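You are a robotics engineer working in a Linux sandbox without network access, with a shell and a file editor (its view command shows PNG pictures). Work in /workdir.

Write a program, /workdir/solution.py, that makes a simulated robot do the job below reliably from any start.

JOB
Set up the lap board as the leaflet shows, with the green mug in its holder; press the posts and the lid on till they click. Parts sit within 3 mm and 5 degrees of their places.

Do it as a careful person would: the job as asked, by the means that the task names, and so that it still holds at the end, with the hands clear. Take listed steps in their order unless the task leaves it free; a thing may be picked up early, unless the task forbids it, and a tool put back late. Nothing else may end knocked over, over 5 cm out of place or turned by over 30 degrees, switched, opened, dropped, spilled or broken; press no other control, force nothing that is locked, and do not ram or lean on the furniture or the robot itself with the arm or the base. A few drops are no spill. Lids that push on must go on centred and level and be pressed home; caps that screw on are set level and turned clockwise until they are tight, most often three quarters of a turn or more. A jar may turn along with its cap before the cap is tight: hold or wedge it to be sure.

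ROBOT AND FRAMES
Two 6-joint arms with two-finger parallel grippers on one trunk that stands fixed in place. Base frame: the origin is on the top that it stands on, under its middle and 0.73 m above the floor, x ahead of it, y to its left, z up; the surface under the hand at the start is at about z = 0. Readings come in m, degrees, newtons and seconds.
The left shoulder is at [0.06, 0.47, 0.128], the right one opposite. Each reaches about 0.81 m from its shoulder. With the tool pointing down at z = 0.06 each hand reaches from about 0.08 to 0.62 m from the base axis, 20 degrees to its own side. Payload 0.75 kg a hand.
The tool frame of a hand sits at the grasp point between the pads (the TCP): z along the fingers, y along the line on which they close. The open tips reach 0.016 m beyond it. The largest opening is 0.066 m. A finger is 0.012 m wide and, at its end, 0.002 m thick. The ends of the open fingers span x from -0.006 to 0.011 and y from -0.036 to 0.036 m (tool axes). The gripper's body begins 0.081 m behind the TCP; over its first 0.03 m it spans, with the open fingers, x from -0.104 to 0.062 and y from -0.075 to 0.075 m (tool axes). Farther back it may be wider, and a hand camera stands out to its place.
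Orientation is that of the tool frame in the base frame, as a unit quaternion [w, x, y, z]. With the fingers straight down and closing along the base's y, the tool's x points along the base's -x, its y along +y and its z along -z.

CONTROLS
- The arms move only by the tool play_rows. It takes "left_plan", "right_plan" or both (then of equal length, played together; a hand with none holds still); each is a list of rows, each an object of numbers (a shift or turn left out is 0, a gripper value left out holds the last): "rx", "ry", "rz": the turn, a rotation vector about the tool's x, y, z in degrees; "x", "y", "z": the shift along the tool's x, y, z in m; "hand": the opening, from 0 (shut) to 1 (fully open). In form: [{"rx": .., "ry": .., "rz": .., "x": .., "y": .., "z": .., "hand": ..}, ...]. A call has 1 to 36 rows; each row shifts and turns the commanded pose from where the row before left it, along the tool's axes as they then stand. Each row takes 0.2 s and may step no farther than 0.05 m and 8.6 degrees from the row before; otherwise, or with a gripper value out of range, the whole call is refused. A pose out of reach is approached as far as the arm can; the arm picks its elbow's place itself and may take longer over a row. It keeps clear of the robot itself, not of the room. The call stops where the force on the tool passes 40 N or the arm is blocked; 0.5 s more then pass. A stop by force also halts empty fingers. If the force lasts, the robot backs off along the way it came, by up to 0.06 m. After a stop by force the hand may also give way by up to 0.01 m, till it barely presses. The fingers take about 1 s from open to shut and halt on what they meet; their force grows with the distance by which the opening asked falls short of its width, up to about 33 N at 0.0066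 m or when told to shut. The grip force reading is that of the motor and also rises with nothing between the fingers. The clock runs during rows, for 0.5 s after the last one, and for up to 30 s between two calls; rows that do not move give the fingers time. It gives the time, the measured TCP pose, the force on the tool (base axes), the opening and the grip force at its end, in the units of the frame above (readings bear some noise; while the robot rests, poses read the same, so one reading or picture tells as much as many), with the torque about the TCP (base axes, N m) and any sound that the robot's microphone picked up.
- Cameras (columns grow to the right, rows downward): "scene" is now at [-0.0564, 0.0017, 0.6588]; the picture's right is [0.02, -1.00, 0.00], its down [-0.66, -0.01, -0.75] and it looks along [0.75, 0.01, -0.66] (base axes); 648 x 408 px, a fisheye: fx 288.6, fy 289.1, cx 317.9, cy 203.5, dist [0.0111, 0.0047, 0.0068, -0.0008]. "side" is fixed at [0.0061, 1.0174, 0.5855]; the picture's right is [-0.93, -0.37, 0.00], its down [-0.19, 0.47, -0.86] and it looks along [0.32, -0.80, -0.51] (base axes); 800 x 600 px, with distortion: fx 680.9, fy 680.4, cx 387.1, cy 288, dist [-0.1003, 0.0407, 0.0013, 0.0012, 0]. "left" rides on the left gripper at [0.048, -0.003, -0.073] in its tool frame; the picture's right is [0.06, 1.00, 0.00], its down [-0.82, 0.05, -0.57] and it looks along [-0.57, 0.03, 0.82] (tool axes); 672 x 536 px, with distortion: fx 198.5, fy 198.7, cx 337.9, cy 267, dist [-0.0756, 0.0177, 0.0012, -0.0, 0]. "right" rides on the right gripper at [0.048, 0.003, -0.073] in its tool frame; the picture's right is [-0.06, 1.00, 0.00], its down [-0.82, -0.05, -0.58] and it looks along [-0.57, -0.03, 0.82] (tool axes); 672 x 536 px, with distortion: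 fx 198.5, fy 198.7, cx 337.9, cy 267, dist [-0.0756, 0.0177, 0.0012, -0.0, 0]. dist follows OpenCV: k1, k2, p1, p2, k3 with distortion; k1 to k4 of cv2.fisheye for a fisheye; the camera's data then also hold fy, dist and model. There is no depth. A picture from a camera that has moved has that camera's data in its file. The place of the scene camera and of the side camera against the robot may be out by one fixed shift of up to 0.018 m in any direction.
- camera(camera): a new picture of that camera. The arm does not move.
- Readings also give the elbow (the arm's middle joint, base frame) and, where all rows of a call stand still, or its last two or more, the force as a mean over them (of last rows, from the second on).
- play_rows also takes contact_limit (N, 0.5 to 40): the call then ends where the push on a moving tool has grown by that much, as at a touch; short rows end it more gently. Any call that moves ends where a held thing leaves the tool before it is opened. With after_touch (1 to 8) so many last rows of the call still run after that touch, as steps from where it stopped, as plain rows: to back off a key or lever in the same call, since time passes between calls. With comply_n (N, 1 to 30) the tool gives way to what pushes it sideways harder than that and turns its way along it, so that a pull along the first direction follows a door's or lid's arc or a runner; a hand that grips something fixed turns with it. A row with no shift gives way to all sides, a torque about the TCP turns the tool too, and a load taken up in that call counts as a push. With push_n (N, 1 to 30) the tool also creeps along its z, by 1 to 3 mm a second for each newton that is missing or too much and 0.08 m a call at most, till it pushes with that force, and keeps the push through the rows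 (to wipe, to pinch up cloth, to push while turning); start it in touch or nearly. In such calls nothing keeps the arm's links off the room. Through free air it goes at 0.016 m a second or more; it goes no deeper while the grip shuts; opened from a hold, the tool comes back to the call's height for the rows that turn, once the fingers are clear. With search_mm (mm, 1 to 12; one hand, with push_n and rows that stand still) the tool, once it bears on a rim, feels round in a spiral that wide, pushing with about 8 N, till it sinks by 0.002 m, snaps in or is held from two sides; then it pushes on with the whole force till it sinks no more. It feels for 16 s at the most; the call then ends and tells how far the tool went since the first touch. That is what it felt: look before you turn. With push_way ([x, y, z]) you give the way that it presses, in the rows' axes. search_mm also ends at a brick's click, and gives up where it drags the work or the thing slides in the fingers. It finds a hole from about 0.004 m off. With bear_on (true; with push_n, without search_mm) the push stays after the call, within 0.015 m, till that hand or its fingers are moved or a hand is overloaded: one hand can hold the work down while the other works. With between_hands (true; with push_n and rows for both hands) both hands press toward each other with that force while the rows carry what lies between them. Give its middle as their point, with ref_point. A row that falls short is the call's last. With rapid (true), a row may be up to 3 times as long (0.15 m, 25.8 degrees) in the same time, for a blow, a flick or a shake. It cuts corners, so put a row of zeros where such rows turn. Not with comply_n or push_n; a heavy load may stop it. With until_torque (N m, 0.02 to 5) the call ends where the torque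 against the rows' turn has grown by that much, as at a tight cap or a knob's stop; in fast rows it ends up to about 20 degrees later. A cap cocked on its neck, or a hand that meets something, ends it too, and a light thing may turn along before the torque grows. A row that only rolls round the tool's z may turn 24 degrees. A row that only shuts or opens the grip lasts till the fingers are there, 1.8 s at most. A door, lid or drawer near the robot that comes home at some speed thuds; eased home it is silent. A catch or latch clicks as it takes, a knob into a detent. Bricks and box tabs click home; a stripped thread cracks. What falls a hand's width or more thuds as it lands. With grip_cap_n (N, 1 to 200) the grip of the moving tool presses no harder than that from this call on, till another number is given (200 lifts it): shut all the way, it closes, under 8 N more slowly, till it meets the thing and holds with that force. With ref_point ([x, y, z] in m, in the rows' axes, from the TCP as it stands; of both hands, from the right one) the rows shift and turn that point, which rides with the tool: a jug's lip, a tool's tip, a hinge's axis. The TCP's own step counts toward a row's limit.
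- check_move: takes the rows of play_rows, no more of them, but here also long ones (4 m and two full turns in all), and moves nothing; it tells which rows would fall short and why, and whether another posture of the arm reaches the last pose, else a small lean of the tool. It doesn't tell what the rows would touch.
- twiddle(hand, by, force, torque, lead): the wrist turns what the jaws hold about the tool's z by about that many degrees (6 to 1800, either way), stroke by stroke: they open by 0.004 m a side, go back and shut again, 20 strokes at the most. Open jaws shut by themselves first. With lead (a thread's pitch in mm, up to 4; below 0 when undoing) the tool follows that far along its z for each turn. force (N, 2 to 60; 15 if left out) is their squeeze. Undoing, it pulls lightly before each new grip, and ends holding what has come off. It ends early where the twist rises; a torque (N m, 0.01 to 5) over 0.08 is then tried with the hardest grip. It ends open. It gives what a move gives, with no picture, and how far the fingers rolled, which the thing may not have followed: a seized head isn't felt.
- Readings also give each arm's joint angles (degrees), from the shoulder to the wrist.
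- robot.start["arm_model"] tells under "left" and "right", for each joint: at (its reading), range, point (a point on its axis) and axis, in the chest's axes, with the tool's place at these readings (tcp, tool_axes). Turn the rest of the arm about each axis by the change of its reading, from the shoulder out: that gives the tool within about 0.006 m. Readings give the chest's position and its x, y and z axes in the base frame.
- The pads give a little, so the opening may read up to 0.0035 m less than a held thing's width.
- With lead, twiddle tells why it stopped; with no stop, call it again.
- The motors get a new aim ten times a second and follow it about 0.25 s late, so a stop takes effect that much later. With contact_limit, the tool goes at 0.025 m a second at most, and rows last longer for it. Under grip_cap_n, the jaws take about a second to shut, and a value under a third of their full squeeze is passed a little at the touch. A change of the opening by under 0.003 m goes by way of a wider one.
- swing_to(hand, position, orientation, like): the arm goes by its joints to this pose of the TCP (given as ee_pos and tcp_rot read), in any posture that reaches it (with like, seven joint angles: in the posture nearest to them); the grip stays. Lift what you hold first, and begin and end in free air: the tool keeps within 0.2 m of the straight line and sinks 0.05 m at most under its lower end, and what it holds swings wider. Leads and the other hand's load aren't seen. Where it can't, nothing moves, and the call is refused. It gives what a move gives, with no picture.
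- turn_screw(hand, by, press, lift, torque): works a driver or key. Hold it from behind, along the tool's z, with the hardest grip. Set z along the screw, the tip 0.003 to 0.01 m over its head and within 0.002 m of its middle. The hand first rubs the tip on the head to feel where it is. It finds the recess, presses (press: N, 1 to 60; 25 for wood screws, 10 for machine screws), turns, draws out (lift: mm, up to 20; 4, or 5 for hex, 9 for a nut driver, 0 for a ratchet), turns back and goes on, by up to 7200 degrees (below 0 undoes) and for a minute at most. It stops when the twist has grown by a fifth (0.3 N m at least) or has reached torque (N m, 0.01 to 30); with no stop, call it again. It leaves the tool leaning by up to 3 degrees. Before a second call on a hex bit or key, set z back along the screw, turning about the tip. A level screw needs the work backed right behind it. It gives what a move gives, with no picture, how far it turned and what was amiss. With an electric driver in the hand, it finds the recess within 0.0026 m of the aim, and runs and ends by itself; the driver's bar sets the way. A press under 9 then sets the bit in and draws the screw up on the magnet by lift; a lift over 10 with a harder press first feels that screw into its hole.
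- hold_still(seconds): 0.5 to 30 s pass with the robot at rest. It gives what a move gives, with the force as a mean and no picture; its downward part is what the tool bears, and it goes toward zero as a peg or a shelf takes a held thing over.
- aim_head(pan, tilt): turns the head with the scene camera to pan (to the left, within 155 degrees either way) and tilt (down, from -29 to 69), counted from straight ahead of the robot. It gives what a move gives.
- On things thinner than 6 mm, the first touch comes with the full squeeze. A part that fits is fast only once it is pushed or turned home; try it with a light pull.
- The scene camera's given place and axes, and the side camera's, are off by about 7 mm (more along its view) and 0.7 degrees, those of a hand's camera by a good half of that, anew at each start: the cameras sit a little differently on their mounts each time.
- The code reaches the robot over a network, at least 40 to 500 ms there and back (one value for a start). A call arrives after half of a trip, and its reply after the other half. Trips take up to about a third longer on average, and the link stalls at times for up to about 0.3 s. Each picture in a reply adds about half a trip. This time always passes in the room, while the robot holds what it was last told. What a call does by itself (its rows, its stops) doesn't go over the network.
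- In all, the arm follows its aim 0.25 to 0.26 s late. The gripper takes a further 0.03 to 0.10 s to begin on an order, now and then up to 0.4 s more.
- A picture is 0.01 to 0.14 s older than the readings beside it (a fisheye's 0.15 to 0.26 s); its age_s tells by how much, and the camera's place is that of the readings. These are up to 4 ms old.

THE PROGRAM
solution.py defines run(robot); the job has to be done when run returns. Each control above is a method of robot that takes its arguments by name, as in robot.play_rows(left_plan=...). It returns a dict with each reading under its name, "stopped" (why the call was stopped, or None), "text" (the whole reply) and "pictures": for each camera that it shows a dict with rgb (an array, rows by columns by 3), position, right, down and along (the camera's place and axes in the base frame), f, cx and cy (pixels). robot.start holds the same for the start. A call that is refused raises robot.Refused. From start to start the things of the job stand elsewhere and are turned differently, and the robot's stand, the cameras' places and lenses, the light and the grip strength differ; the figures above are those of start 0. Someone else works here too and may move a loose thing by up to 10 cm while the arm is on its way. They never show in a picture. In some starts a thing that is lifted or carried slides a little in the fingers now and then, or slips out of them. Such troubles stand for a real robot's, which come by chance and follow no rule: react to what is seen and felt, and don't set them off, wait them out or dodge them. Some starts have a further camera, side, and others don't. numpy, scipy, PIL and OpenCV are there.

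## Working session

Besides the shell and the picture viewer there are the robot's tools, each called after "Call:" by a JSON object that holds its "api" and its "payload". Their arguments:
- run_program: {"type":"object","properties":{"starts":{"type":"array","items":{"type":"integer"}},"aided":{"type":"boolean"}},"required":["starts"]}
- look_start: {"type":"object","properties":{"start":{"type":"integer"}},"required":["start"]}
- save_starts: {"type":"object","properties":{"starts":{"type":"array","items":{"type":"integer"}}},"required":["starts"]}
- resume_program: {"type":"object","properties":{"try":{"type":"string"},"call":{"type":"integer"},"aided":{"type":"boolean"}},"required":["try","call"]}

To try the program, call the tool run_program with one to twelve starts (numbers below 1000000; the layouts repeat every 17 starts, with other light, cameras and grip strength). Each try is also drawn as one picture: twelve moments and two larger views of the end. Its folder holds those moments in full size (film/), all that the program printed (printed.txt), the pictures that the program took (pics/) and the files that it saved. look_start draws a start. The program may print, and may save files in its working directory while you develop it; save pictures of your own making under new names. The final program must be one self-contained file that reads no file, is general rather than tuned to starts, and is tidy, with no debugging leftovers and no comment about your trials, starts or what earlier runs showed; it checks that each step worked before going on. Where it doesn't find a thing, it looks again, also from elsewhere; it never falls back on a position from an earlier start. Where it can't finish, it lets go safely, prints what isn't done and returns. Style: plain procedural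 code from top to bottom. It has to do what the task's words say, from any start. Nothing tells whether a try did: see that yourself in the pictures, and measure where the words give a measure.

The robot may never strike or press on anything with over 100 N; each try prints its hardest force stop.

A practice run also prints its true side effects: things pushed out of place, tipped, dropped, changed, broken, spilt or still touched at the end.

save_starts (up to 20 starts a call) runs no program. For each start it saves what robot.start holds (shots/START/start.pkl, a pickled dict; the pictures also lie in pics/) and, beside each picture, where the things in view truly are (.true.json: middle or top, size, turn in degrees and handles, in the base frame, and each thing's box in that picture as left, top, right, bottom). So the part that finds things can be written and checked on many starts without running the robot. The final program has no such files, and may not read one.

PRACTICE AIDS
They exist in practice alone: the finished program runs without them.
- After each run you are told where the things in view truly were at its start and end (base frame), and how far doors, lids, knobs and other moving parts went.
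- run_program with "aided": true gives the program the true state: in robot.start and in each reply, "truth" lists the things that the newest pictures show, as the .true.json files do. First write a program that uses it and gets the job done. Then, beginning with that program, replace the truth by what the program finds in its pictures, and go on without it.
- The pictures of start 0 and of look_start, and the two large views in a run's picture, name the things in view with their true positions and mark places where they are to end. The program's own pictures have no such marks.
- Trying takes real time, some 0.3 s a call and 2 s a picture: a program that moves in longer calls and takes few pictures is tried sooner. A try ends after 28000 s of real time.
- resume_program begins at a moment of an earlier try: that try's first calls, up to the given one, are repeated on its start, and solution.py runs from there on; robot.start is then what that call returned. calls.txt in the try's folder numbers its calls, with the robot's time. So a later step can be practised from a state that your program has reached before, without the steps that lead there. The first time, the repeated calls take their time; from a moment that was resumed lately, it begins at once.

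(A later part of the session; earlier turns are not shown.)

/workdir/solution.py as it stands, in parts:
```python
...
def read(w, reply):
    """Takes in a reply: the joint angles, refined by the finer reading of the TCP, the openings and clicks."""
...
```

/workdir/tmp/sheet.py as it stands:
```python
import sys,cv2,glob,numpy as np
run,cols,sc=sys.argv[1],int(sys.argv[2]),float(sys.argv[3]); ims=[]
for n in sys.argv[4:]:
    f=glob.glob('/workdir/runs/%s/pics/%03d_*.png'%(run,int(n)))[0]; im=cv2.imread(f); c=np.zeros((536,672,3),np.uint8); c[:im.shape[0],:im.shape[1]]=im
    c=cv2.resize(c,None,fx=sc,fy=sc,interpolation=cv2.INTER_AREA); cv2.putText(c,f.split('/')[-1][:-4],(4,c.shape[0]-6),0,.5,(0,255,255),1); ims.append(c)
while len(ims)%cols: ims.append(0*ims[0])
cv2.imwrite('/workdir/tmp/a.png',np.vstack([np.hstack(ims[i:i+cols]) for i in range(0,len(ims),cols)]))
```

View /workdir/tmp/a.png

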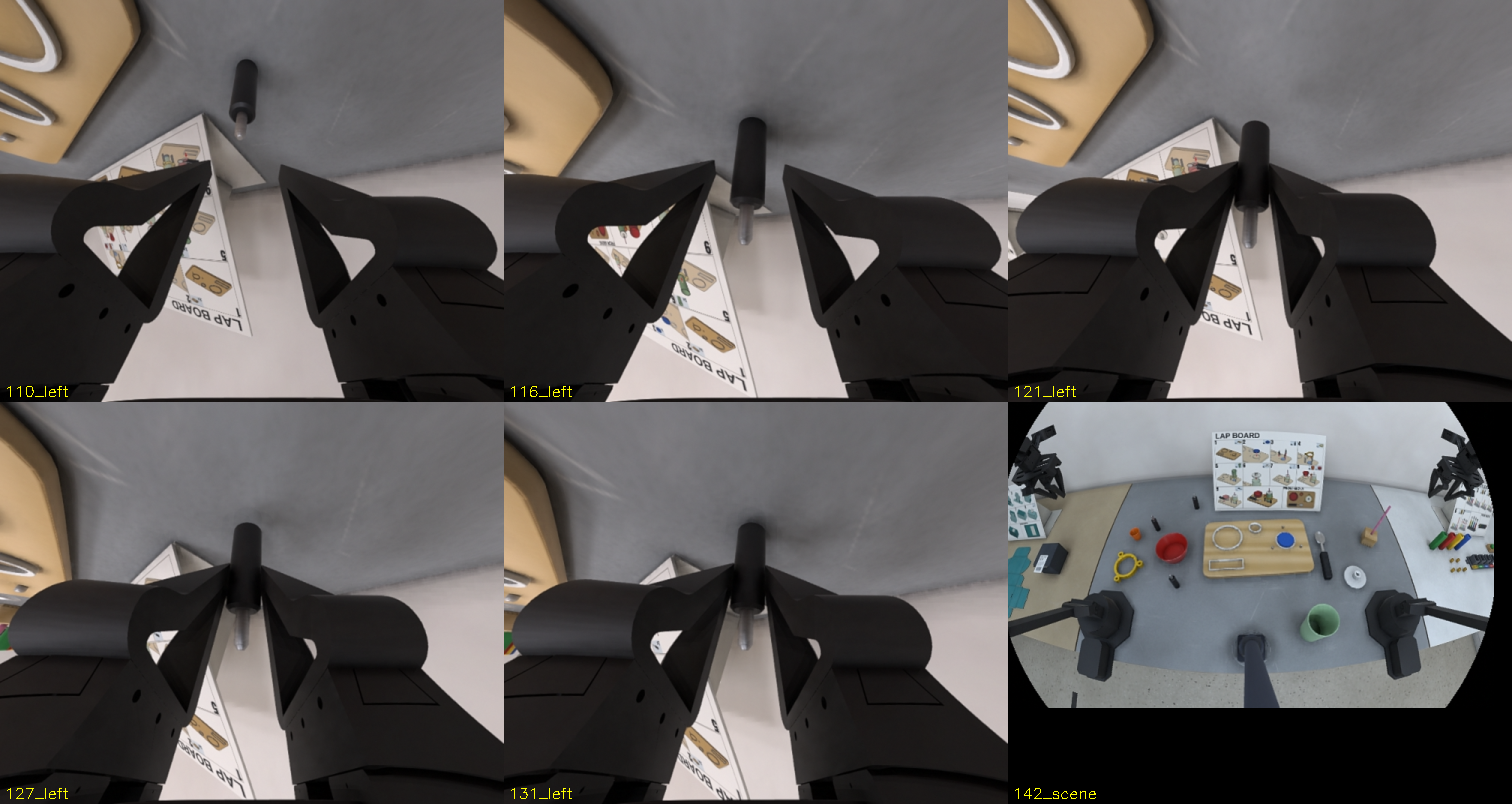

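```bash
cd /workdir; python tmp/sheet.py 026_start222 3 0.75 486 492 496 522 530 535
```

```text
(no output)
```

View /workdir/tmp/a.png

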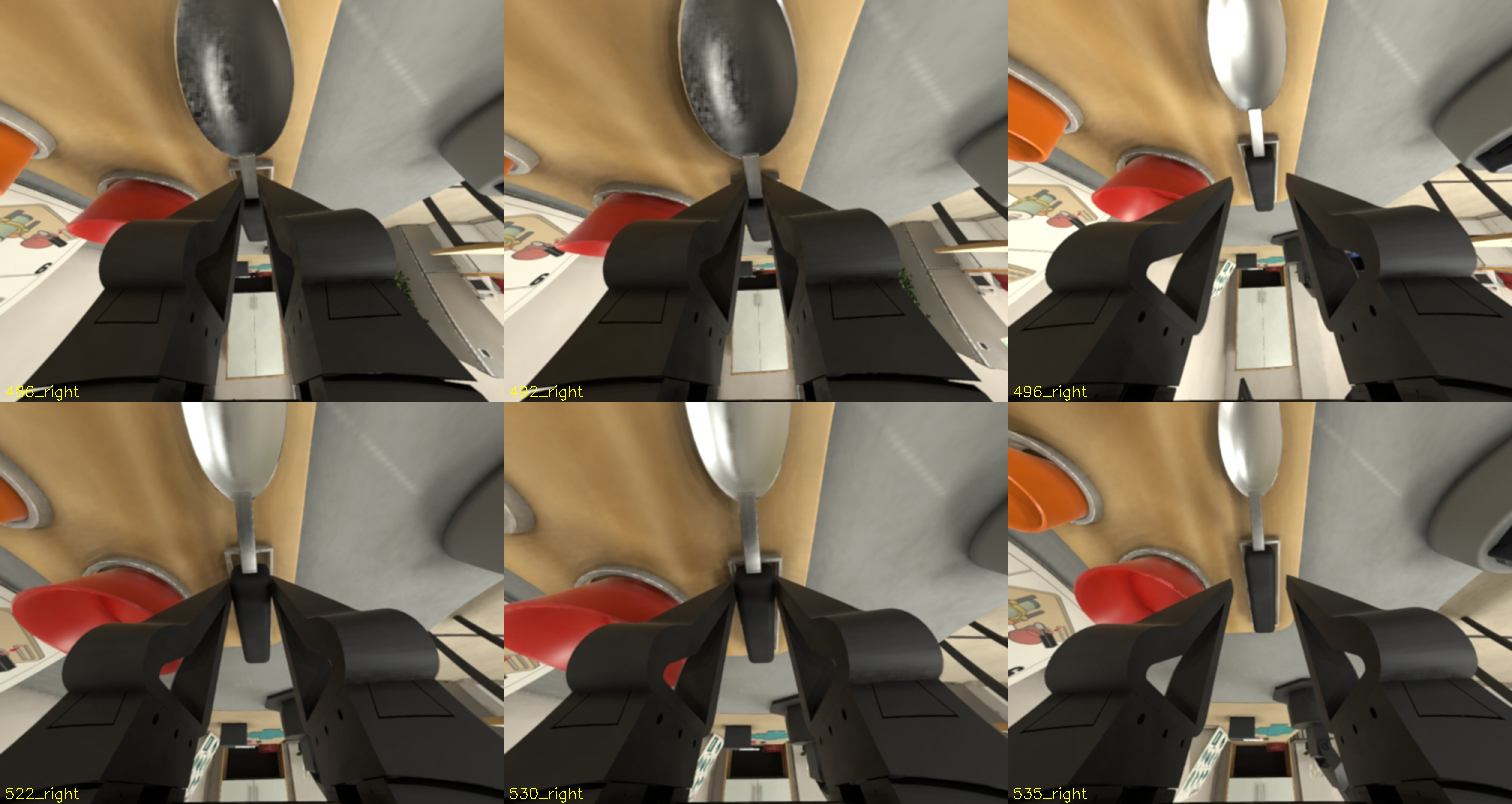

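Call:
{"api": "run_program", "payload": {"starts": [224,225,226,227,228,229,230,231,232,233,234,235], "aided": false}}

```text
start 224: the program ran to its end; ended at 792 s after 484 calls; force stops 0; side effects: none; picture: runs/027_start224/film.png
truly, at the start (base frame, m): lap board middle [0.324, 0.078, 0.014], turned -89.0 degrees; holder ring middle [0.082, 0.263, 0.008], turned 109.0 degrees; grip pad middle [0.146, -0.08, 0.006], turned 172.0 degrees; trial mug middle [0.393, -0.366, 0.063], turned -106.0 degrees; long straw middle [0.231, -0.228, 0.1], turned -53.0 degrees; scoop bowl middle [0.364, 0.369, 0.023], turned -4.0 degrees; pill cup middle [0.313, 0.539, 0.019], turned -144.0 degrees; thick-handled spoon middle [0.354, -0.146, 0.013], turned 3.0 degrees; holder post middle [0.227, 0.343, 0.04], turned 122.0 degrees; holder post middle [0.573, 0.358, 0.04], turned 43.0 degrees; holder post middle [0.231, 0.393, 0.04], turned -81.0 degrees; mug lid middle [0.101, -0.321, 0.016], turned 50.0 degrees; leaflet middle [0.569, -0.033, 0.133], turned -92.0 degrees; straw block middle [0.231, -0.228, 0.023], turned -53.0 degrees
truly, at the end (base frame, m): lap board middle [0.323, 0.079, 0.014], turned -89.0 degrees; holder ring middle [0.332, -0.01, 0.084], turned 31.0 degrees; grip pad middle [0.336, -0.018, 0.024], turned 153.0 degrees; trial mug middle [0.337, -0.02, 0.092], turned -22.0 degrees; long straw middle [0.336, -0.02, 0.128], turned -48.0 degrees; scoop bowl middle [0.356, 0.18, 0.041], turned -4.0 degrees; pill cup middle [0.392, 0.082, 0.037], turned -134.0 degrees; thick-handled spoon middle [0.251, 0.137, 0.031], turned -89.0 degrees; holder post middle [0.394, -0.017, 0.058], turned 173.0 degrees; holder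 post middle [0.309, -0.068, 0.058], turned -26.0 degrees; holder post middle [0.307, 0.03, 0.058], turned -119.0 degrees; mug lid middle [0.337, -0.02, 0.163], turned 141.0 degrees; cutlery grip middle [0.35, -0.726, 0.054], turned -99.0 degrees; straw block middle [0.229, -0.228, 0.023], turned -53.0 degrees
The lap board is set up.

start 225: the program ran to its end; ended at 632 s after 446 calls; force stops 0; side effects: none; picture: runs/027_start225/film.png
truly, at the start (base frame, m): lap board middle [0.196, -0.028, 0.014], turned 86.0 degrees; holder ring middle [0.445, 0.415, 0.008], turned 88.0 degrees; grip pad middle [0.431, -0.454, 0.006], turned 106.0 degrees; trial mug middle [0.503, -0.326, 0.063], turned 141.0 degrees; long straw middle [0.329, -0.374, 0.1], turned -67.0 degrees; scoop bowl middle [0.338, 0.247, 0.023], turned -69.0 degrees; pill cup middle [0.169, 0.239, 0.019], turned -113.0 degrees; thick-handled spoon middle [0.322, -0.268, 0.013], turned 0.0 degrees; holder post middle [0.279, 0.405, 0.04], turned 74.0 degrees; holder post middle [0.474, 0.272, 0.04], turned -143.0 degrees; holder post middle [0.158, 0.383, 0.04], turned 45.0 degrees; mug lid middle [0.142, -0.301, 0.016], turned -75.0 degrees; straw block middle [0.329, -0.374, 0.023], turned -67.0 degrees; leaflet middle [0.541, -0.025, 0.133], turned -89.0 degrees; cutlery grip middle [0.35, -0.826, 0.054], turned -99.0 degrees
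truly, at the end (base frame, m): lap board middle [0.196, -0.028, 0.014], turned 86.0 degrees; holder ring middle [0.195, 0.079, 0.084], turned -34.0 degrees; grip pad middle [0.19, 0.072, 0.024], turned -178.0 degrees; trial mug middle [0.188, 0.07, 0.092], turned 156.0 degrees; long straw middle [0.188, 0.071, 0.128], turned -1.0 degrees; scoop bowl middle [0.155, -0.125, 0.041], turned -172.0 degrees; pill cup middle [0.126, -0.026, 0.037], turned 133.0 degrees; thick-handled spoon middle [0.264, -0.092, 0.031], turned 87.0 degrees; holder post middle [0.215, 0.02, 0.058], turned 31.0 degrees; holder post middle [0.133, 0.075, 0.058], turned 124.0 degrees; holder post middle [0.221, 0.118, 0.058], turned -48.0 degrees; mug lid middle [0.188, 0.07, 0.163], turned -18.0 degrees; straw block middle [0.329, -0.376, 0.023], turned -66.0 degrees
The lap board is set up.

start 226: the program ran to its end; ended at 863 s after 514 calls; force stops 0; side effects: none; picture: runs/027_start226/film.png
truly, at the start (base frame, m): lap board middle [0.258, 0.083, 0.014], turned 90.0 degrees; holder ring middle [0.333, 0.545, 0.008], turned 7.0 degrees; grip pad middle [0.263, -0.423, 0.006], turned -155.0 degrees; trial mug middle [0.129, -0.265, 0.063], turned -132.0 degrees; long straw middle [0.365, -0.292, 0.1], turned -100.0 degrees; scoop bowl middle [0.394, 0.357, 0.023], turned -88.0 degrees; pill cup middle [0.202, 0.406, 0.019], turned -76.0 degrees; thick-handled spoon middle [0.261, -0.135, 0.013], turned 1.0 degrees; holder post middle [0.447, 0.199, 0.04], turned 47.0 degrees; holder post middle [0.429, 0.133, 0.04], turned -67.0 degrees; holder post middle [0.462, 0.489, 0.04], turned 56.0 degrees; mug lid middle [0.261, -0.241, 0.016], turned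 -102.0 degrees; leaflet middle [0.587, 0.128, 0.133], turned -91.0 degrees; straw block middle [0.365, -0.292, 0.023], turned -100.0 degrees
truly, at the end (base frame, m): lap board middle [0.256, 0.08, 0.014], turned 91.0 degrees; holder ring middle [0.249, 0.188, 0.084], turned -29.0 degrees; grip pad middle [0.243, 0.178, 0.024], turned 155.0 degrees; trial mug middle [0.243, 0.18, 0.092], turned -110.0 degrees; long straw middle [0.243, 0.181, 0.128], turned -137.0 degrees; scoop bowl middle [0.222, -0.02, 0.041], turned -168.0 degrees; pill cup middle [0.188, 0.078, 0.037], turned -125.0 degrees; thick-handled spoon middle [0.329, 0.02, 0.031], turned 91.0 degrees; holder post middle [0.186, 0.178, 0.058], turned 75.0 degrees; holder post middle [0.271, 0.228, 0.058], turned -105.0 degrees; holder post middle [0.272, 0.129, 0.058], turned -3.0 degrees; mug lid middle [0.243, 0.18, 0.163], turned 7.0 degrees; straw block middle [0.364, -0.292, 0.023], turned -100.0 degrees; cutlery grip middle [0.35, -0.726, 0.054], turned -99.0 degrees
Trouble: the bowl is not between the fingers
The lap board is set up.

start 227: the program ran to its end; ended at 810 s after 524 calls; force stops 0; side effects: none; picture: runs/027_start227/film.png
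truly, at the start (base frame, m): lap board middle [0.341, 0.006, 0.014], turned -96.0 degrees; holder ring middle [0.115, 0.319, 0.008], turned 115.0 degrees; grip pad middle [0.337, -0.487, 0.006], turned -7.0 degrees; trial mug middle [0.404, -0.381, 0.063], turned 61.0 degrees; long straw middle [0.249, -0.436, 0.1], turned -93.0 degrees; scoop bowl middle [0.365, 0.301, 0.023], turned -120.0 degrees; pill cup middle [0.555, 0.267, 0.019], turned -39.0 degrees; thick-handled spoon middle [0.307, -0.229, 0.013], turned -3.0 degrees; holder post middle [0.361, 0.456, 0.04], turned 127.0 degrees; holder post middle [0.077, 0.045, 0.04], turned 21.0 degrees; holder post middle [0.51, 0.331, 0.04], turned 73.0 degrees; mug lid middle [0.276, -0.345, 0.016], turned -6.0 degrees; leaflet middle [0.596, -0.037, 0.133], turned -88.0 degrees; straw block middle [0.249, -0.436, 0.023], turned -93.0 degrees
truly, at the end (base frame, m): lap board middle [0.341, 0.006, 0.014], turned -96.0 degrees; holder ring middle [0.353, -0.094, 0.084], turned -96.0 degrees; grip pad middle [0.342, -0.092, 0.024], turned 133.0 degrees; trial mug middle [0.341, -0.093, 0.092], turned 74.0 degrees; long straw middle [0.342, -0.092, 0.128], turned -48.0 degrees; scoop bowl middle [0.386, 0.102, 0.041], turned 174.0 degrees; pill cup middle [0.411, 0.002, 0.037], turned -85.0 degrees; thick-handled spoon middle [0.276, 0.073, 0.031], turned -96.0 degrees; holder post middle [0.319, -0.04, 0.058], turned 69.0 degrees; holder post middle [0.399, -0.099, 0.058], turned -45.0 degrees; holder post middle [0.308, -0.138, 0.058], turned 27.0 degrees; mug lid middle [0.341, -0.093, 0.163], turned -29.0 degrees; straw block middle [0.248, -0.436, 0.023], turned -93.0 degrees
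Trouble: the ring is not in the fingers as it should be
Trouble: the ring does not go into its place
Trouble: the lid is not where it was
Trouble: stopped in row 8 (right hand): the held thing left the tool; the commanded pose is now the measured one
The lap board is set up.

start 228: the program ran to its end; ended at 619 s after 437 calls; force stops 0; side effects: none; picture: runs/027_start228/film.png
truly, at the start (base frame, m): lap board middle [0.337, -0.03, 0.014], turned -89.0 degrees; holder ring middle [0.408, 0.459, 0.008], turned -126.0 degrees; grip pad middle [0.36, -0.354, 0.006], turned -10.0 degrees; trial mug middle [0.212, -0.449, 0.063], turned -50.0 degrees; long straw middle [0.215, -0.327, 0.1], turned -101.0 degrees; scoop bowl middle [0.369, 0.268, 0.023], turned 86.0 degrees; pill cup middle [0.469, 0.264, 0.019], turned 81.0 degrees; thick-handled spoon middle [0.311, -0.252, 0.013], turned -4.0 degrees; holder post middle [0.175, 0.343, 0.04], turned 100.0 degrees; holder post middle [0.194, 0.228, 0.04], turned 64.0 degrees; holder post middle [0.139, 0.018, 0.04], turned 1.0 degrees; mug lid middle [0.555, -0.402, 0.016], turned 54.0 degrees; straw block middle [0.215, -0.327, 0.023], turned -101.0 degrees; leaflet middle [0.576, -0.007, 0.133], turned -89.0 degrees; cutlery grip middle [0.35, -0.826, 0.054], turned -99.0 degrees
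truly, at the end (base frame, m): lap board middle [0.337, -0.03, 0.014], turned -89.0 degrees; holder ring middle [0.361, -0.127, 0.084], turned -89.0 degrees; grip pad middle [0.35, -0.127, 0.024], turned 20.0 degrees; trial mug middle [0.35, -0.128, 0.092], turned -56.0 degrees; long straw middle [0.349, -0.128, 0.128], turned -98.0 degrees; scoop bowl middle [0.369, 0.071, 0.041], turned 109.0 degrees; pill cup middle [0.406, -0.025, 0.037], turned 22.0 degrees; thick-handled spoon middle [0.263, 0.028, 0.031], turned -89.0 degrees; holder post middle [0.321, -0.078, 0.058], turned 100.0 degrees; holder post middle [0.407, -0.126, 0.058], turned -25.0 degrees; holder post middle [0.323, -0.177, 0.058], turned 21.0 degrees; mug lid middle [0.35, -0.128, 0.163], turned 94.0 degrees; straw block middle [0.214, -0.328, 0.023], turned -101.0 degrees
The lap board is set up.

start 229: the program ran to its end; ended at 791 s after 444 calls; force stops 0; side effects: none; picture: runs/027_start229/film.png
truly, at the start (base frame, m): lap board middle [0.349, 0.074, 0.014], turned -88.0 degrees; holder ring middle [0.213, 0.555, 0.008], turned 105.0 degrees; grip pad middle [0.264, -0.295, 0.006], turned -126.0 degrees; trial mug middle [0.244, -0.423, 0.063], turned 35.0 degrees; long straw middle [0.364, -0.301, 0.1], turned -80.0 degrees; scoop bowl middle [0.307, 0.388, 0.023], turned -96.0 degrees; pill cup middle [0.499, 0.33, 0.019], turned -123.0 degrees; thick-handled spoon middle [0.303, -0.164, 0.013], turned -1.0 degrees; holder post middle [0.105, 0.117, 0.04], turned -167.0 degrees; holder post middle [0.529, 0.261, 0.04], turned -157.0 degrees; holder post middle [0.432, 0.455, 0.04], turned -55.0 degrees; mug lid middle [0.12, -0.183, 0.016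], turned -93.0 degrees; straw block middle [0.364, -0.301, 0.023], turned -80.0 degrees; leaflet middle [0.589, -0.039, 0.133], turned -90.0 degrees
truly, at the end (base frame, m): lap board middle [0.349, 0.074, 0.014], turned -88.0 degrees; holder ring middle [0.376, -0.023, 0.084], turned -88.0 degrees; grip pad middle [0.364, -0.023, 0.024], turned -114.0 degrees; trial mug middle [0.364, -0.025, 0.092], turned 166.0 degrees; long straw middle [0.364, -0.025, 0.128], turned -58.0 degrees; scoop bowl middle [0.38, 0.176, 0.041], turned -85.0 degrees; pill cup middle [0.418, 0.079, 0.037], turned -71.0 degrees; thick-handled spoon middle [0.276, 0.131, 0.031], turned -88.0 degrees; holder post middle [0.338, -0.074, 0.058], turned 176.0 degrees; holder post middle [0.334, 0.025, 0.058], turned 165.0 degrees; holder post middle [0.422, -0.022, 0.058], turned -93.0 degrees; mug lid middle [0.364, -0.025, 0.163], turned -122.0 degrees; straw block middle [0.365, -0.301, 0.023], turned -80.0 degrees; cutlery grip middle [0.35, -0.726, 0.054], turned -99.0 degrees
The lap board is set up.

start 230: the program ran to its end; ended at 652 s after 478 calls; force stops 0; side effects: none; picture: runs/027_start230/film.png
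truly, at the start (base frame, m): lap board middle [0.36, 0.082, 0.014], turned -88.0 degrees; holder ring middle [0.381, 0.563, 0.008], turned 76.0 degrees; grip pad middle [0.324, -0.266, 0.006], turned -34.0 degrees; trial mug middle [0.197, -0.354, 0.063], turned 119.0 degrees; long straw middle [0.333, -0.382, 0.1], turned -104.0 degrees; scoop bowl middle [0.255, 0.359, 0.023], turned -89.0 degrees; pill cup middle [0.444, 0.353, 0.019], turned -99.0 degrees; thick-handled spoon middle [0.482, -0.256, 0.013], turned 143.0 degrees; holder post middle [0.277, 0.476, 0.04], turned 98.0 degrees; holder post middle [0.125, 0.128, 0.04], turned 136.0 degrees; holder post middle [0.161, 0.298, 0.04], turned -144.0 degrees; mug lid middle [0.092, -0.186, 0.016], turned -68.0 degrees; leaflet middle [0.612, 0.067, 0.133], turned -92.0 degrees; straw block middle [0.333, -0.382, 0.023], turned -104.0 degrees
truly, at the end (base frame, m): lap board middle [0.359, 0.081, 0.014], turned -88.0 degrees; holder ring middle [0.368, -0.008, 0.084], turned 32.0 degrees; grip pad middle [0.374, -0.016, 0.024], turned -27.0 degrees; trial mug middle [0.374, -0.017, 0.092], turned -150.0 degrees; long straw middle [0.373, -0.016, 0.128], turned -68.0 degrees; scoop bowl middle [0.39, 0.182, 0.041], turned -50.0 degrees; pill cup middle [0.428, 0.084, 0.037], turned -47.0 degrees; thick-handled spoon middle [0.286, 0.139, 0.031], turned -88.0 degrees; holder post middle [0.347, -0.066, 0.058], turned -51.0 degrees; holder post middle [0.431, -0.015, 0.058], turned 77.0 degrees; holder post middle [0.344, 0.032, 0.058], turned -72.0 degrees; mug lid middle [0.374, -0.017, 0.163], turned -83.0 degrees; straw block middle [0.333, -0.383, 0.023], turned -104.0 degrees; cutlery grip middle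 [0.35, -0.726, 0.054], turned -99.0 degrees
The lap board is set up.

start 231: the program ran to its end; ended at 748 s after 464 calls; force stops 0; side effects: none; picture: runs/027_start231/film.png
truly, at the start (base frame, m): lap board middle [0.262, -0.005, 0.014], turned 165.0 degrees; holder ring middle [0.412, 0.464, 0.008], turned 123.0 degrees; grip pad middle [0.196, -0.489, 0.006], turned 146.0 degrees; trial mug middle [0.353, -0.352, 0.063], turned -83.0 degrees; long straw middle [0.464, -0.353, 0.1], turned -55.0 degrees; scoop bowl middle [0.295, 0.292, 0.023], turned -98.0 degrees; pill cup middle [0.427, 0.281, 0.019], turned -31.0 degrees; thick-handled spoon middle [0.289, -0.236, 0.013], turned -4.0 degrees; holder post middle [0.273, 0.488, 0.04], turned 168.0 degrees; holder post middle [0.093, 0.188, 0.04], turned -125.0 degrees; holder post middle [0.054, 0.247, 0.04], turned -95.0 degrees; mug lid middle [0.086, -0.297, 0.016], turned -23.0 degrees; leaflet middle [0.593, -0.015, 0.133], turned -86.0 degrees; straw block middle [0.464, -0.353, 0.023], turned -55.0 degrees
truly, at the end (base frame, m): lap board middle [0.262, -0.005, 0.014], turned 165.0 degrees; holder ring middle [0.161, -0.001, 0.084], turned 165.0 degrees; grip pad middle [0.165, 0.009, 0.024], turned 125.0 degrees; trial mug middle [0.165, 0.008, 0.092], turned -17.0 degrees; long straw middle [0.165, 0.008, 0.128], turned 1.0 degrees; scoop bowl middle [0.349, -0.065, 0.041], turned -67.0 degrees; pill cup middle [0.245, -0.074, 0.037], turned -15.0 degrees; thick-handled spoon middle [0.338, 0.049, 0.031], turned 165.0 degrees; holder post middle [0.149, -0.046, 0.058], turned 53.0 degrees; holder post middle [0.219, 0.024, 0.058], turned -50.0 degrees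; holder post middle [0.124, 0.049, 0.058], turned -39.0 degrees; mug lid middle [0.165, 0.008, 0.163], turned -49.0 degrees; straw block middle [0.463, -0.352, 0.023], turned -55.0 degrees
Trouble: stopped in row 16 (right hand): the held thing left the tool; the commanded pose is now the measured one
The lap board is set up.

start 232: the program ran to its end; ended at 636 s after 447 calls; force stops 0; side effects: none; picture: runs/027_start232/film.png
truly, at the start (base frame, m): lap board middle [0.329, 0.061, 0.014], turned -92.0 degrees; holder ring middle [0.42, 0.53, 0.008], turned 53.0 degrees; grip pad middle [0.123, -0.35, 0.006], turned -45.0 degrees; trial mug middle [0.472, -0.29, 0.063], turned 40.0 degrees; long straw middle [0.353, -0.38, 0.1], turned -70.0 degrees; scoop bowl middle [0.064, 0.163, 0.023], turned 17.0 degrees; pill cup middle [0.356, 0.298, 0.019], turned -139.0 degrees; thick-handled spoon middle [0.135, -0.181, 0.013], turned 108.0 degrees; holder post middle [0.436, 0.332, 0.04], turned -108.0 degrees; holder post middle [0.145, 0.281, 0.04], turned 59.0 degrees; holder post middle [0.34, 0.413, 0.04], turned -118.0 degrees; mug lid middle [0.347, -0.273, 0.016], turned 15.0 degrees; leaflet middle [0.581, 0.107, 0.133], turned -88.0 degrees; straw block middle [0.353, -0.38, 0.023], turned -70.0 degrees
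truly, at the end (base frame, m): lap board middle [0.329, 0.061, 0.014], turned -92.0 degrees; holder ring middle [0.333, -0.029, 0.084], turned 28.0 degrees; grip pad middle [0.338, -0.037, 0.024], turned -97.0 degrees; trial mug middle [0.337, -0.039, 0.092], turned 80.0 degrees; long straw middle [0.337, -0.039, 0.128], turned -33.0 degrees; scoop bowl middle [0.366, 0.16, 0.041], turned 95.0 degrees; pill cup middle [0.398, 0.059, 0.037], turned -41.0 degrees; thick-handled spoon middle [0.259, 0.123, 0.031], turned -92.0 degrees; holder post middle [0.308, -0.086, 0.058], turned -179.0 degrees; holder post middle [0.311, 0.012, 0.058], turned 77.0 degrees; holder post middle [0.395, -0.04, 0.058], turned -149.0 degrees; mug lid middle [0.337, -0.039, 0.163], turned 53.0 degrees; straw block middle [0.353, -0.38, 0.023], turned -70.0 degrees; cutlery grip middle [0.35, -0.726, 0.054], turned -99.0 degrees
The lap board is set up.

start 233: the program ran to its end; ended at 791 s after 495 calls; force stops 0; side effects: none; picture: runs/027_start233/film.png
truly, at the start (base frame, m): lap board middle [0.268, 0.08, 0.014], turned 2.0 degrees; holder ring middle [0.112, 0.315, 0.008], turned 153.0 degrees; grip pad middle [0.096, -0.344, 0.006], turned 166.0 degrees; trial mug middle [0.391, -0.4, 0.063], turned -136.0 degrees; long straw middle [0.393, -0.267, 0.1], turned -113.0 degrees; scoop bowl middle [0.359, 0.37, 0.023], turned -86.0 degrees; pill cup middle [0.524, 0.395, 0.019], turned -81.0 degrees; thick-handled spoon middle [0.309, -0.111, 0.013], turned -1.0 degrees; holder post middle [0.48, 0.32, 0.04], turned 85.0 degrees; holder post middle [0.198, 0.565, 0.04], turned 168.0 degrees; holder post middle [0.271, 0.504, 0.04], turned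 -15.0 degrees; mug lid middle [0.095, -0.174, 0.016], turned -2.0 degrees; straw block middle [0.393, -0.267, 0.023], turned -113.0 degrees; cutlery grip middle [0.35, -0.726, 0.054], turned -99.0 degrees; cutlery grip middle [0.35, -0.794, 0.054], turned -94.0 degrees; cutlery grip middle [0.35, -0.862, 0.054], turned -84.0 degrees
truly, at the end (base frame, m): lap board middle [0.268, 0.08, 0.014], turned 2.0 degrees; holder ring middle [0.375, 0.09, 0.084], turned -118.0 degrees; grip pad middle [0.367, 0.096, 0.024], turned -63.0 degrees; trial mug middle [0.366, 0.095, 0.092], turned -93.0 degrees; long straw middle [0.366, 0.096, 0.128], turned -175.0 degrees; scoop bowl middle [0.167, 0.11, 0.041], turned -71.0 degrees; pill cup middle [0.262, 0.151, 0.037], turned 112.0 degrees; thick-handled spoon middle [0.211, 0.006, 0.031], turned 2.0 degrees; holder post middle [0.318, 0.065, 0.058], turned 7.0 degrees; holder post middle [0.364, 0.153, 0.058], turned 31.0 degrees; holder post middle [0.416, 0.069, 0.058], turned -41.0 degrees; mug lid middle [0.366, 0.095, 0.163], turned 41.0 degrees; cutlery grip middle [0.35, -0.726, 0.054], turned -99.0 degrees; straw block middle [0.392, -0.268, 0.023], turned -113.0 degrees
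The lap board is set up.

start 234: the program ran to its end; ended at 698 s after 472 calls; force stops 0; side effects: none; picture: runs/027_start234/film.png
truly, at the start (base frame, m): lap board middle [0.349, -0.039, 0.014], turned -86.0 degrees; holder ring middle [0.332, 0.47, 0.008], turned 141.0 degrees; grip pad middle [0.08, -0.15, 0.006], turned -5.0 degrees; trial mug middle [0.356, -0.326, 0.063], turned 175.0 degrees; long straw middle [0.401, -0.45, 0.1], turned -80.0 degrees; scoop bowl middle [0.368, 0.262, 0.023], turned 56.0 degrees; pill cup middle [0.092, 0.152, 0.019], turned 146.0 degrees; thick-handled spoon middle [0.183, -0.33, 0.013], turned -161.0 degrees; holder post middle [0.263, 0.328, 0.04], turned 3.0 degrees; holder post middle [0.499, 0.21, 0.04], turned -176.0 degrees; holder post middle [0.116, -0.001, 0.04], turned 176.0 degrees; mug lid middle [0.287, -0.518, 0.016], turned 62.0 degrees; leaflet middle [0.601, -0.031, 0.133], turned -89.0 degrees; straw block middle [0.401, -0.45, 0.023], turned -80.0 degrees
truly, at the end (base frame, m): lap board middle [0.349, -0.038, 0.014], turned -86.0 degrees; holder ring middle [0.363, -0.145, 0.084], turned 154.0 degrees; grip pad middle [0.367, -0.136, 0.024], turned -53.0 degrees; trial mug middle [0.367, -0.135, 0.092], turned -148.0 degrees; long straw middle [0.366, -0.136, 0.128], turned -27.0 degrees; scoop bowl middle [0.376, 0.063, 0.041], turned 2.0 degrees; pill cup middle [0.418, -0.031, 0.037], turned 160.0 degrees; thick-handled spoon middle [0.273, 0.016, 0.031], turned -85.0 degrees; holder post middle [0.425, -0.131, 0.058], turned -94.0 degrees; holder post middle [0.336, -0.088, 0.058], turned -173.0 degrees; holder post middle [0.343, -0.187, 0.058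], turned -150.0 degrees; mug lid middle [0.367, -0.135, 0.163], turned 116.0 degrees; straw block middle [0.4, -0.45, 0.023], turned -80.0 degrees
The lap board is set up.

start 235: the program ran to its end; ended at 624 s after 447 calls; force stops 0; side effects: none; picture: runs/027_start235/film.png
truly, at the start (base frame, m): lap board middle [0.34, -0.025, 0.014], turned -87.0 degrees; holder ring middle [0.25, 0.442, 0.008], turned 68.0 degrees; grip pad middle [0.272, -0.465, 0.006], turned 163.0 degrees; trial mug middle [0.051, -0.173, 0.063], turned -60.0 degrees; long straw middle [0.376, -0.458, 0.1], turned -114.0 degrees; scoop bowl middle [0.317, 0.261, 0.023], turned -93.0 degrees; pill cup middle [0.389, 0.429, 0.019], turned -39.0 degrees; thick-handled spoon middle [0.306, -0.253, 0.013], turned 0.0 degrees; holder post middle [0.427, 0.351, 0.04], turned -55.0 degrees; holder post middle [0.195, 0.233, 0.04], turned -53.0 degrees; holder post middle [0.499, 0.2, 0.04], turned -28.0 degrees; mug lid middle [0.218, -0.356, 0.016], turned -108.0 degrees; leaflet middle [0.61, -0.075, 0.133], turned -89.0 degrees
truly, at the end (base frame, m): lap board middle [0.34, -0.025, 0.014], turned -87.0 degrees; holder ring middle [0.352, -0.132, 0.084], turned 153.0 degrees; grip pad middle [0.357, -0.121, 0.024], turned 177.0 degrees; trial mug middle [0.357, -0.122, 0.092], turned -116.0 degrees; long straw middle [0.357, -0.122, 0.128], turned -52.0 degrees; scoop bowl middle [0.368, 0.077, 0.041], turned -63.0 degrees; pill cup middle [0.408, -0.018, 0.037], turned -95.0 degrees; thick-handled spoon middle [0.264, 0.029, 0.031], turned -87.0 degrees; holder post middle [0.326, -0.075, 0.058], turned -91.0 degrees; holder post middle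 [0.414, -0.119, 0.058], turned -151.0 degrees; holder post middle [0.332, -0.173, 0.058], turned -66.0 degrees; mug lid middle [0.357, -0.122, 0.163], turned -94.0 degrees; straw block middle [0.376, -0.458, 0.023], turned -114.0 degrees
The lap board is set up.
```

```bash
cd /workdir; python dev/score.py <<'E'
224 323 79 -89 336 -18 337 -20 336 -20 356 180 392 82 251 137 -89 394 -17 309 -68 307 30 337 -20
225 196 -28 86 190 72 188 70 188 71 155 -125 126 -26 264 -92 87 215 20 133 75 221 118 188 70
226 256 80 91 243 178 243 180 243 181 222 -20 188 78 329 20 91 186 178 271 228 272 129 243 180
227 341 6 -96 342 -92 341 -93 342 -92 386 102 411 2 276 73 -96 319 -40 399 -99 308 -138 341 -93
228 337 -30 -89 350 -127 350 -128 349 -128 369 71 406 -25 263 28 -89 321 -78 407 -126 323 -177 350 -128
229 349 74 -88 364 -23 364 -25 364 -25 380 176 418 79 276 131 -88 338 -74 334 25 422 -22 364 -25
230 359 81 -88 374 -16 374 -17 373 -16 390 182 428 84 286 139 -88 347 -66 431 -15 344 32 374 -17
231 262 -5 165 165 9 165 8 165 8 349 -65 245 -74 338 49 165 149 -46 219 24 124 49 165 8
232 329 61 -92 338 -37 337 -39 337 -39 366 160 398 59 259 123 -92 308 -86 311 12 395 -40 337 -39
233 268 80 2 367 96 366 95 366 96 167 110 262 151 211 6 2 318 65 364 153 416 69 366 95
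234 349 -38 -86 367 -136 367 -135 366 -136 376 63 418 -31 273 16 -85 425 -131 336 -88 343 -187 367 -135
235 340 -25 -87 357 -121 357 -122 357 -122 368 77 408 -18 264 29 -87 326 -75 414 -119 332 -173 357 -122
E
for s in 226 227 231; do echo "== $s"; awk '{n[$1]=$4; t[$1]=$2} END{c=0; for(i=1;i<600;i++){ if(n[i]=="camera") c++; if(n[i]=="hold_still" && n[i+1]!="camera") printf "call %d t %s after pic#%d; ", i,t[i],c}}' runs/027_start$s/calls.txt; echo; ls runs/027_start$s/pics | grep png | grep -v ^000 | cat -n | awk '{printf "%s:%s ",$1,$2}' | sed 's/.png//g; s/_left/L/g; s/_right/R/g; s/_scene/S/g'; echo; done
```

```text
224 pad 0.9 mug 1.6 straw 1.7 bowl 0.2 cup 1.0 spoon 1.6 lid 1.6 posts(3) 0.4 spoon [0.9 1.3] yaw -0 
225 pad 1.1 mug 2.0 straw 1.8 bowl 0.8 cup 0.9 spoon 0.4 lid 2.0 posts(3) 0.5 spoon [ 0.2 -0.4] yaw 1 
226 pad 0.2 mug 1.8 straw 2.8 bowl 0.0 cup 2.0 spoon 1.1 lid 1.8 posts(3) 0.4 spoon [-1.1 -0.4] yaw 0 
227 pad 0.4 mug 1.1 straw 0.4 bowl 1.0 cup 1.5 spoon 1.0 lid 1.1 posts(3) 0.4 spoon [ 1. -0.] yaw 0 
228 pad 0.5 mug 0.9 straw 1.6 bowl 1.0 cup 1.4 spoon 1.5 lid 0.9 posts(3) 0.5 spoon [ 1.3 -0.7] yaw 0 
229 pad 0.9 mug 1.5 straw 1.5 bowl 1.1 cup 1.2 spoon 1.0 lid 1.5 posts(3) 0.6 spoon [0.3 0.9] yaw -0 
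230 pad 0.4 mug 0.6 straw 1.1 bowl 1.1 cup 1.6 spoon 0.7 lid 0.6 posts(3) 0.6 spoon [0.1 0.7] yaw 0 
231 pad 0.9 mug 1.3 straw 1.3 bowl 0.5 cup 1.2 spoon 0.5 lid 1.3 posts(3) 0.4 spoon [0.4 0.2] yaw 0 
232 pad 0.8 mug 1.5 straw 1.5 bowl 1.5 cup 1.7 spoon 0.2 lid 1.5 posts(3) 0.4 spoon [-0.2 -0.1] yaw -0 
233 pad 1.2 mug 0.7 straw 0.4 bowl 1.3 cup 2.1 spoon 0.1 lid 0.7 posts(3) 0.5 spoon [-0.1  0.1] yaw -0 
234 pad 1.3 mug 1.0 straw 2.1 bowl 1.2 cup 0.7 spoon 0.4 lid 1.0 posts(3) 0.5 spoon [0.3 0.1] yaw 1 
235 pad 1.3 mug 0.5 straw 0.5 bowl 1.2 cup 2.0 spoon 1.8 lid 0.5 posts(3) 0.4 spoon [ 1.7 -0.7] yaw -0 
== 226
call 437 t 743.0 after pic#89; call 440 t 749.6 after pic#89; 
1:011S 2:014S 3:018L 4:022L 5:026L 6:030L 7:034L 8:038L 9:044R 10:048R 11:052R 12:056R 13:060R 14:064R 15:068S 16:073R 17:079R 18:083R 19:088R 20:092R 21:101R 22:106R 23:110S 24:114L 25:120L 26:126L 27:129L 28:133L 29:144S 30:148L 31:155L 32:160L 33:164L 34:167L 35:178S 36:182L 37:187L 38:193L 39:196L 40:199L 41:212S 42:216L 43:220L 44:224L 45:228L 46:231L 47:244L 48:247S 49:252R 50:257R 51:262R 52:266R 53:269R 54:280S 55:284L 56:291L 57:302L 58:305L 59:309L 60:322L 61:329L 62:332L 63:337L 64:340S 65:344R 66:349R 67:353R 68:357R 69:362R 70:380S 71:384R 72:388R 73:394R 74:399R 75:407R 76:410R 77:413R 78:434R 79:437S 80:441L 81:446L 82:451L 83:454L 84:457L 85:467L 86:471L 87:474S 88:478L 89:482L 90:488S 91:492L 92:496L 93:500L 94:503L 95:506L 96:516L 97:520L 98:524L 99:527S 100:531R 101:535R 102:539R 103:542R 104:546R 105:554R 106:559R 107:562S 
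== 227
call 193 t 331.4 after pic#44; call 197 t 342.6 after pic#44; call 215 t 370.3 after pic#49; call 236 t 403.2 after pic#51; call 312 t 506.7 after pic#69; call 313 t 508.4 after pic#69; call 328 t 530.4 after pic#72; call 329 t 532.2 after pic#72; 
1:011S 2:014S 3:017L 4:022L 5:025L 6:029L 7:033L 8:037L 9:042R 10:047R 11:051R 12:055R 13:059R 14:063R 15:067S 16:072R 17:079R 18:084R 19:088R 20:091R 21:099R 22:104R 23:107S 24:112R 25:116R 26:124R 27:128R 28:132R 29:143S 30:147L 31:152L 32:157L 33:161L 34:165L 35:178S 36:182L 37:186L 38:192L 39:195L 40:198L 41:211S 42:215L 43:220L 44:225L 45:233S 46:237L 47:241L 48:245L 49:249L 50:254L 51:258L 52:274S 53:278R 54:282R 55:287R 56:291R 57:295R 58:304R 59:307S 60:311R 61:315R 62:320R 63:323R 64:327R 65:335R 66:338R 67:342R 68:345S 69:349R 70:355S 71:359R 72:363R 73:373S 74:377R 75:381R 76:386R 77:389R 78:394R 79:409S 80:413R 81:417R 82:423R 83:426R 84:429R 85:449R 86:452S 87:456L 88:460L 89:464L 90:467L 91:474L 92:484L 93:488L 94:491S 95:495L 96:499L 97:503L 98:506L 99:509L 100:515L 101:518L 102:523L 103:526S 104:530R 105:534R 106:538R 107:542R 108:546R 109:553R 110:560R 111:564R 112:567S 
== 231
call 66 t 137.3 after pic#18; call 67 t 139.2 after pic#18; 
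1:011S 2:014S 3:018L 4:022L 5:025L 6:029L 7:034L 8:038L 9:043R 10:048R 11:052R 12:056R 13:060R 14:064R 15:068S 16:073R 17:078R 18:084R 19:093S 20:097R 21:103R 22:108R 23:111R 24:116R 25:123R 26:127R 27:131S 28:135L 29:140L 30:145L 31:149L 32:156L 33:169S 34:173L 35:178L 36:183L 37:186L 38:190L 39:202S 40:206L 41:210L 42:216L 43:219L 44:223L 45:234S 46:238L 47:242L 48:246L 49:250L 50:253L 51:262L 52:266S 53:270R 54:275R 55:279R 56:283R 57:286R 58:294R 59:298R 60:303R 61:306S 62:310R 63:314R 64:319R 65:323R 66:327R 67:339S 68:343R 69:347R 70:352R 71:355R 72:363R 73:385R 74:388S 75:392L 76:396L 77:400L 78:403L 79:411L 80:420L 81:424L 82:427S 83:431L 84:434L 85:440L 86:444L 87:447L 88:450L 89:461L 90:465L 91:468S 92:472R 93:477R 94:482R 95:486R 96:490R 97:502R 98:506R 99:509S 
```

```bash
cd /workdir; python tmp/sheet.py 027_start227 4 0.6 220 225 233 245 249 258 345 349 355 363 373 567; cp tmp/a.png tmp/b.png; python tmp/sheet.py 027_start226 4 0.6 474 478 482 488; cp tmp/a.png tmp/c.png; python tmp/sheet.py 027_start231 4 0.6 68 84 93 509; python -c "
import cv2,numpy as np
cv2.imwrite('tmp/a.png',np.vstack([cv2.imread('tmp/c.png'),cv2.imread('tmp/a.png')]))"
```

```text
(no output)
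```

View /workdir/tmp/b.png

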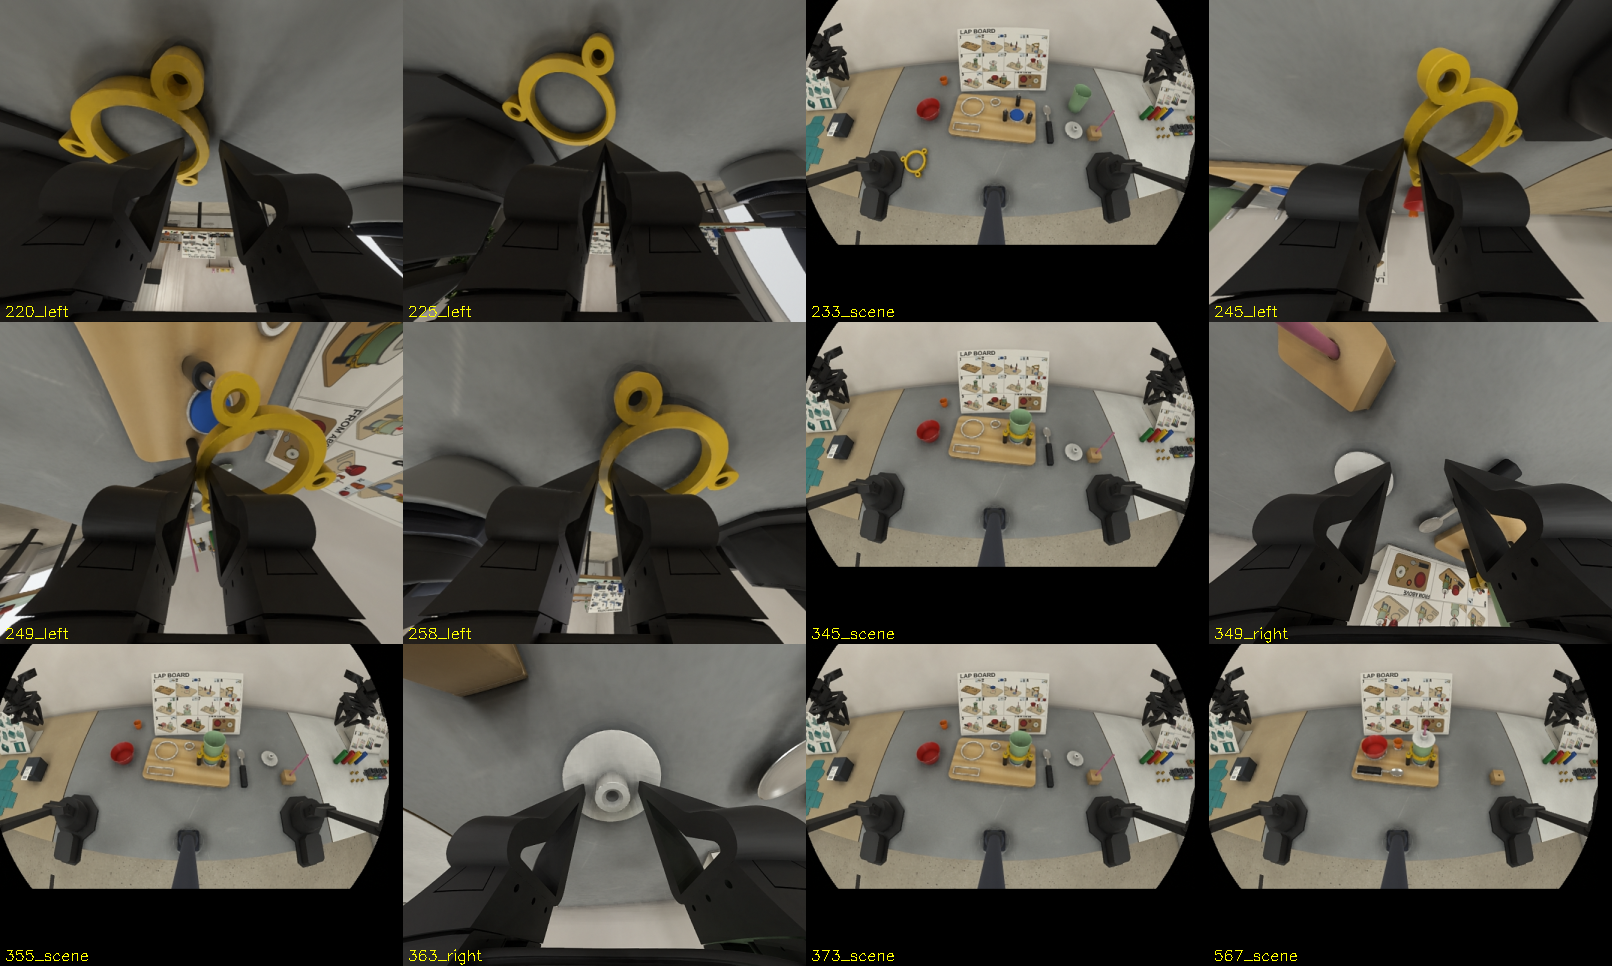

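View /workdir/tmp/a.png

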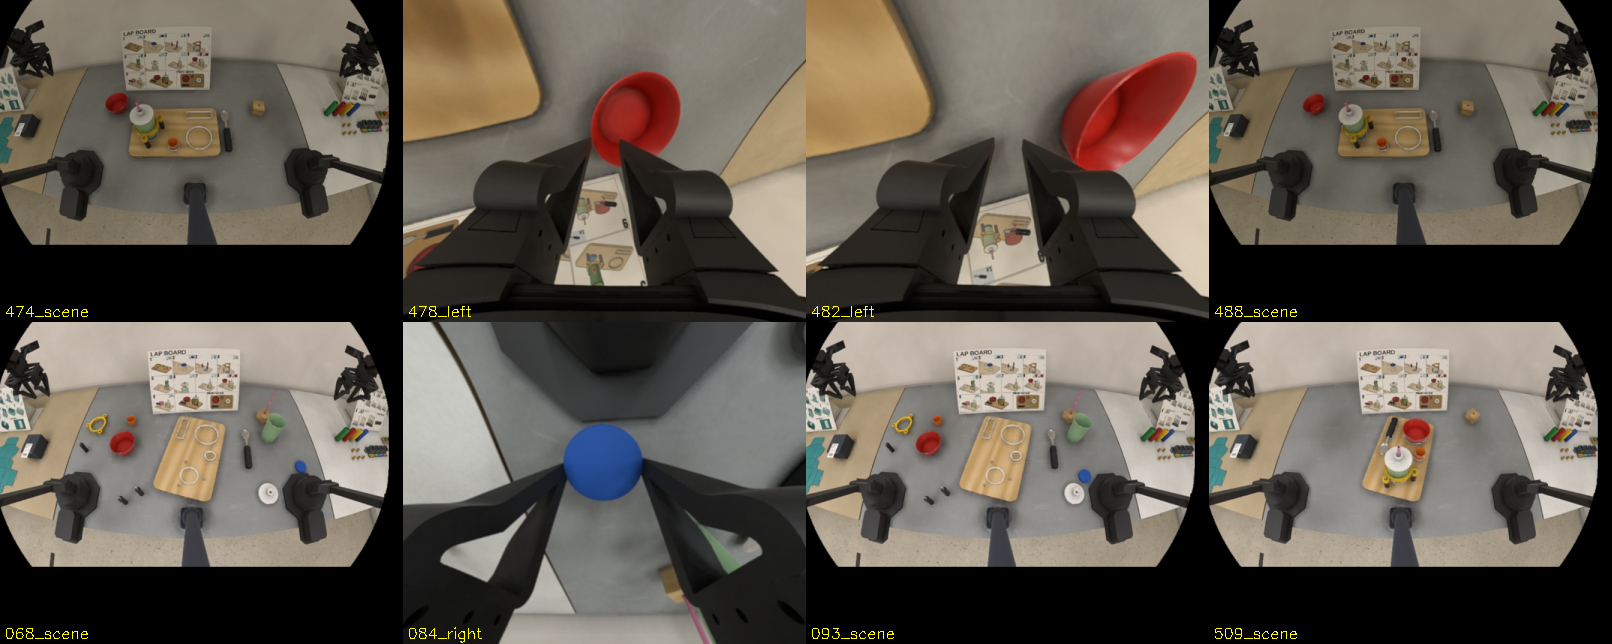

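```bash
cd /workdir; md5sum solution.py runs/026_start212/solution.py runs/027_start235/solution.py; grep -nE "truth|open\(|pickle|imwrite|#dbg|trial|start [0-9]" solution.py; python - <<'E'
import ast,collections
s=open('/workdir/solution.py').read(); t=ast.parse(s)
used=collections.Counter(n.id for n in ast.walk(t) if isinstance(n,ast.Name) and isinstance(n.ctx,ast.Load))
names=[n.name for n in t.body if isinstance(n,(ast.FunctionDef,ast.ClassDef))]+[x.id for n in t.body if isinstance(n,ast.Assign) for g in n.targets for x in ast.walk(g) if isinstance(x,ast.Name)]
print('unused:',[n for n in names if not used[n]],'| longest line',max(map(len,s.splitlines())))
E
```

```text
960ea7496e3d29562c2fe652019db08d  solution.py
960ea7496e3d29562c2fe652019db08d  runs/026_start212/solution.py
960ea7496e3d29562c2fe652019db08d  runs/027_start235/solution.py
unused: ['run'] | longest line 119
```

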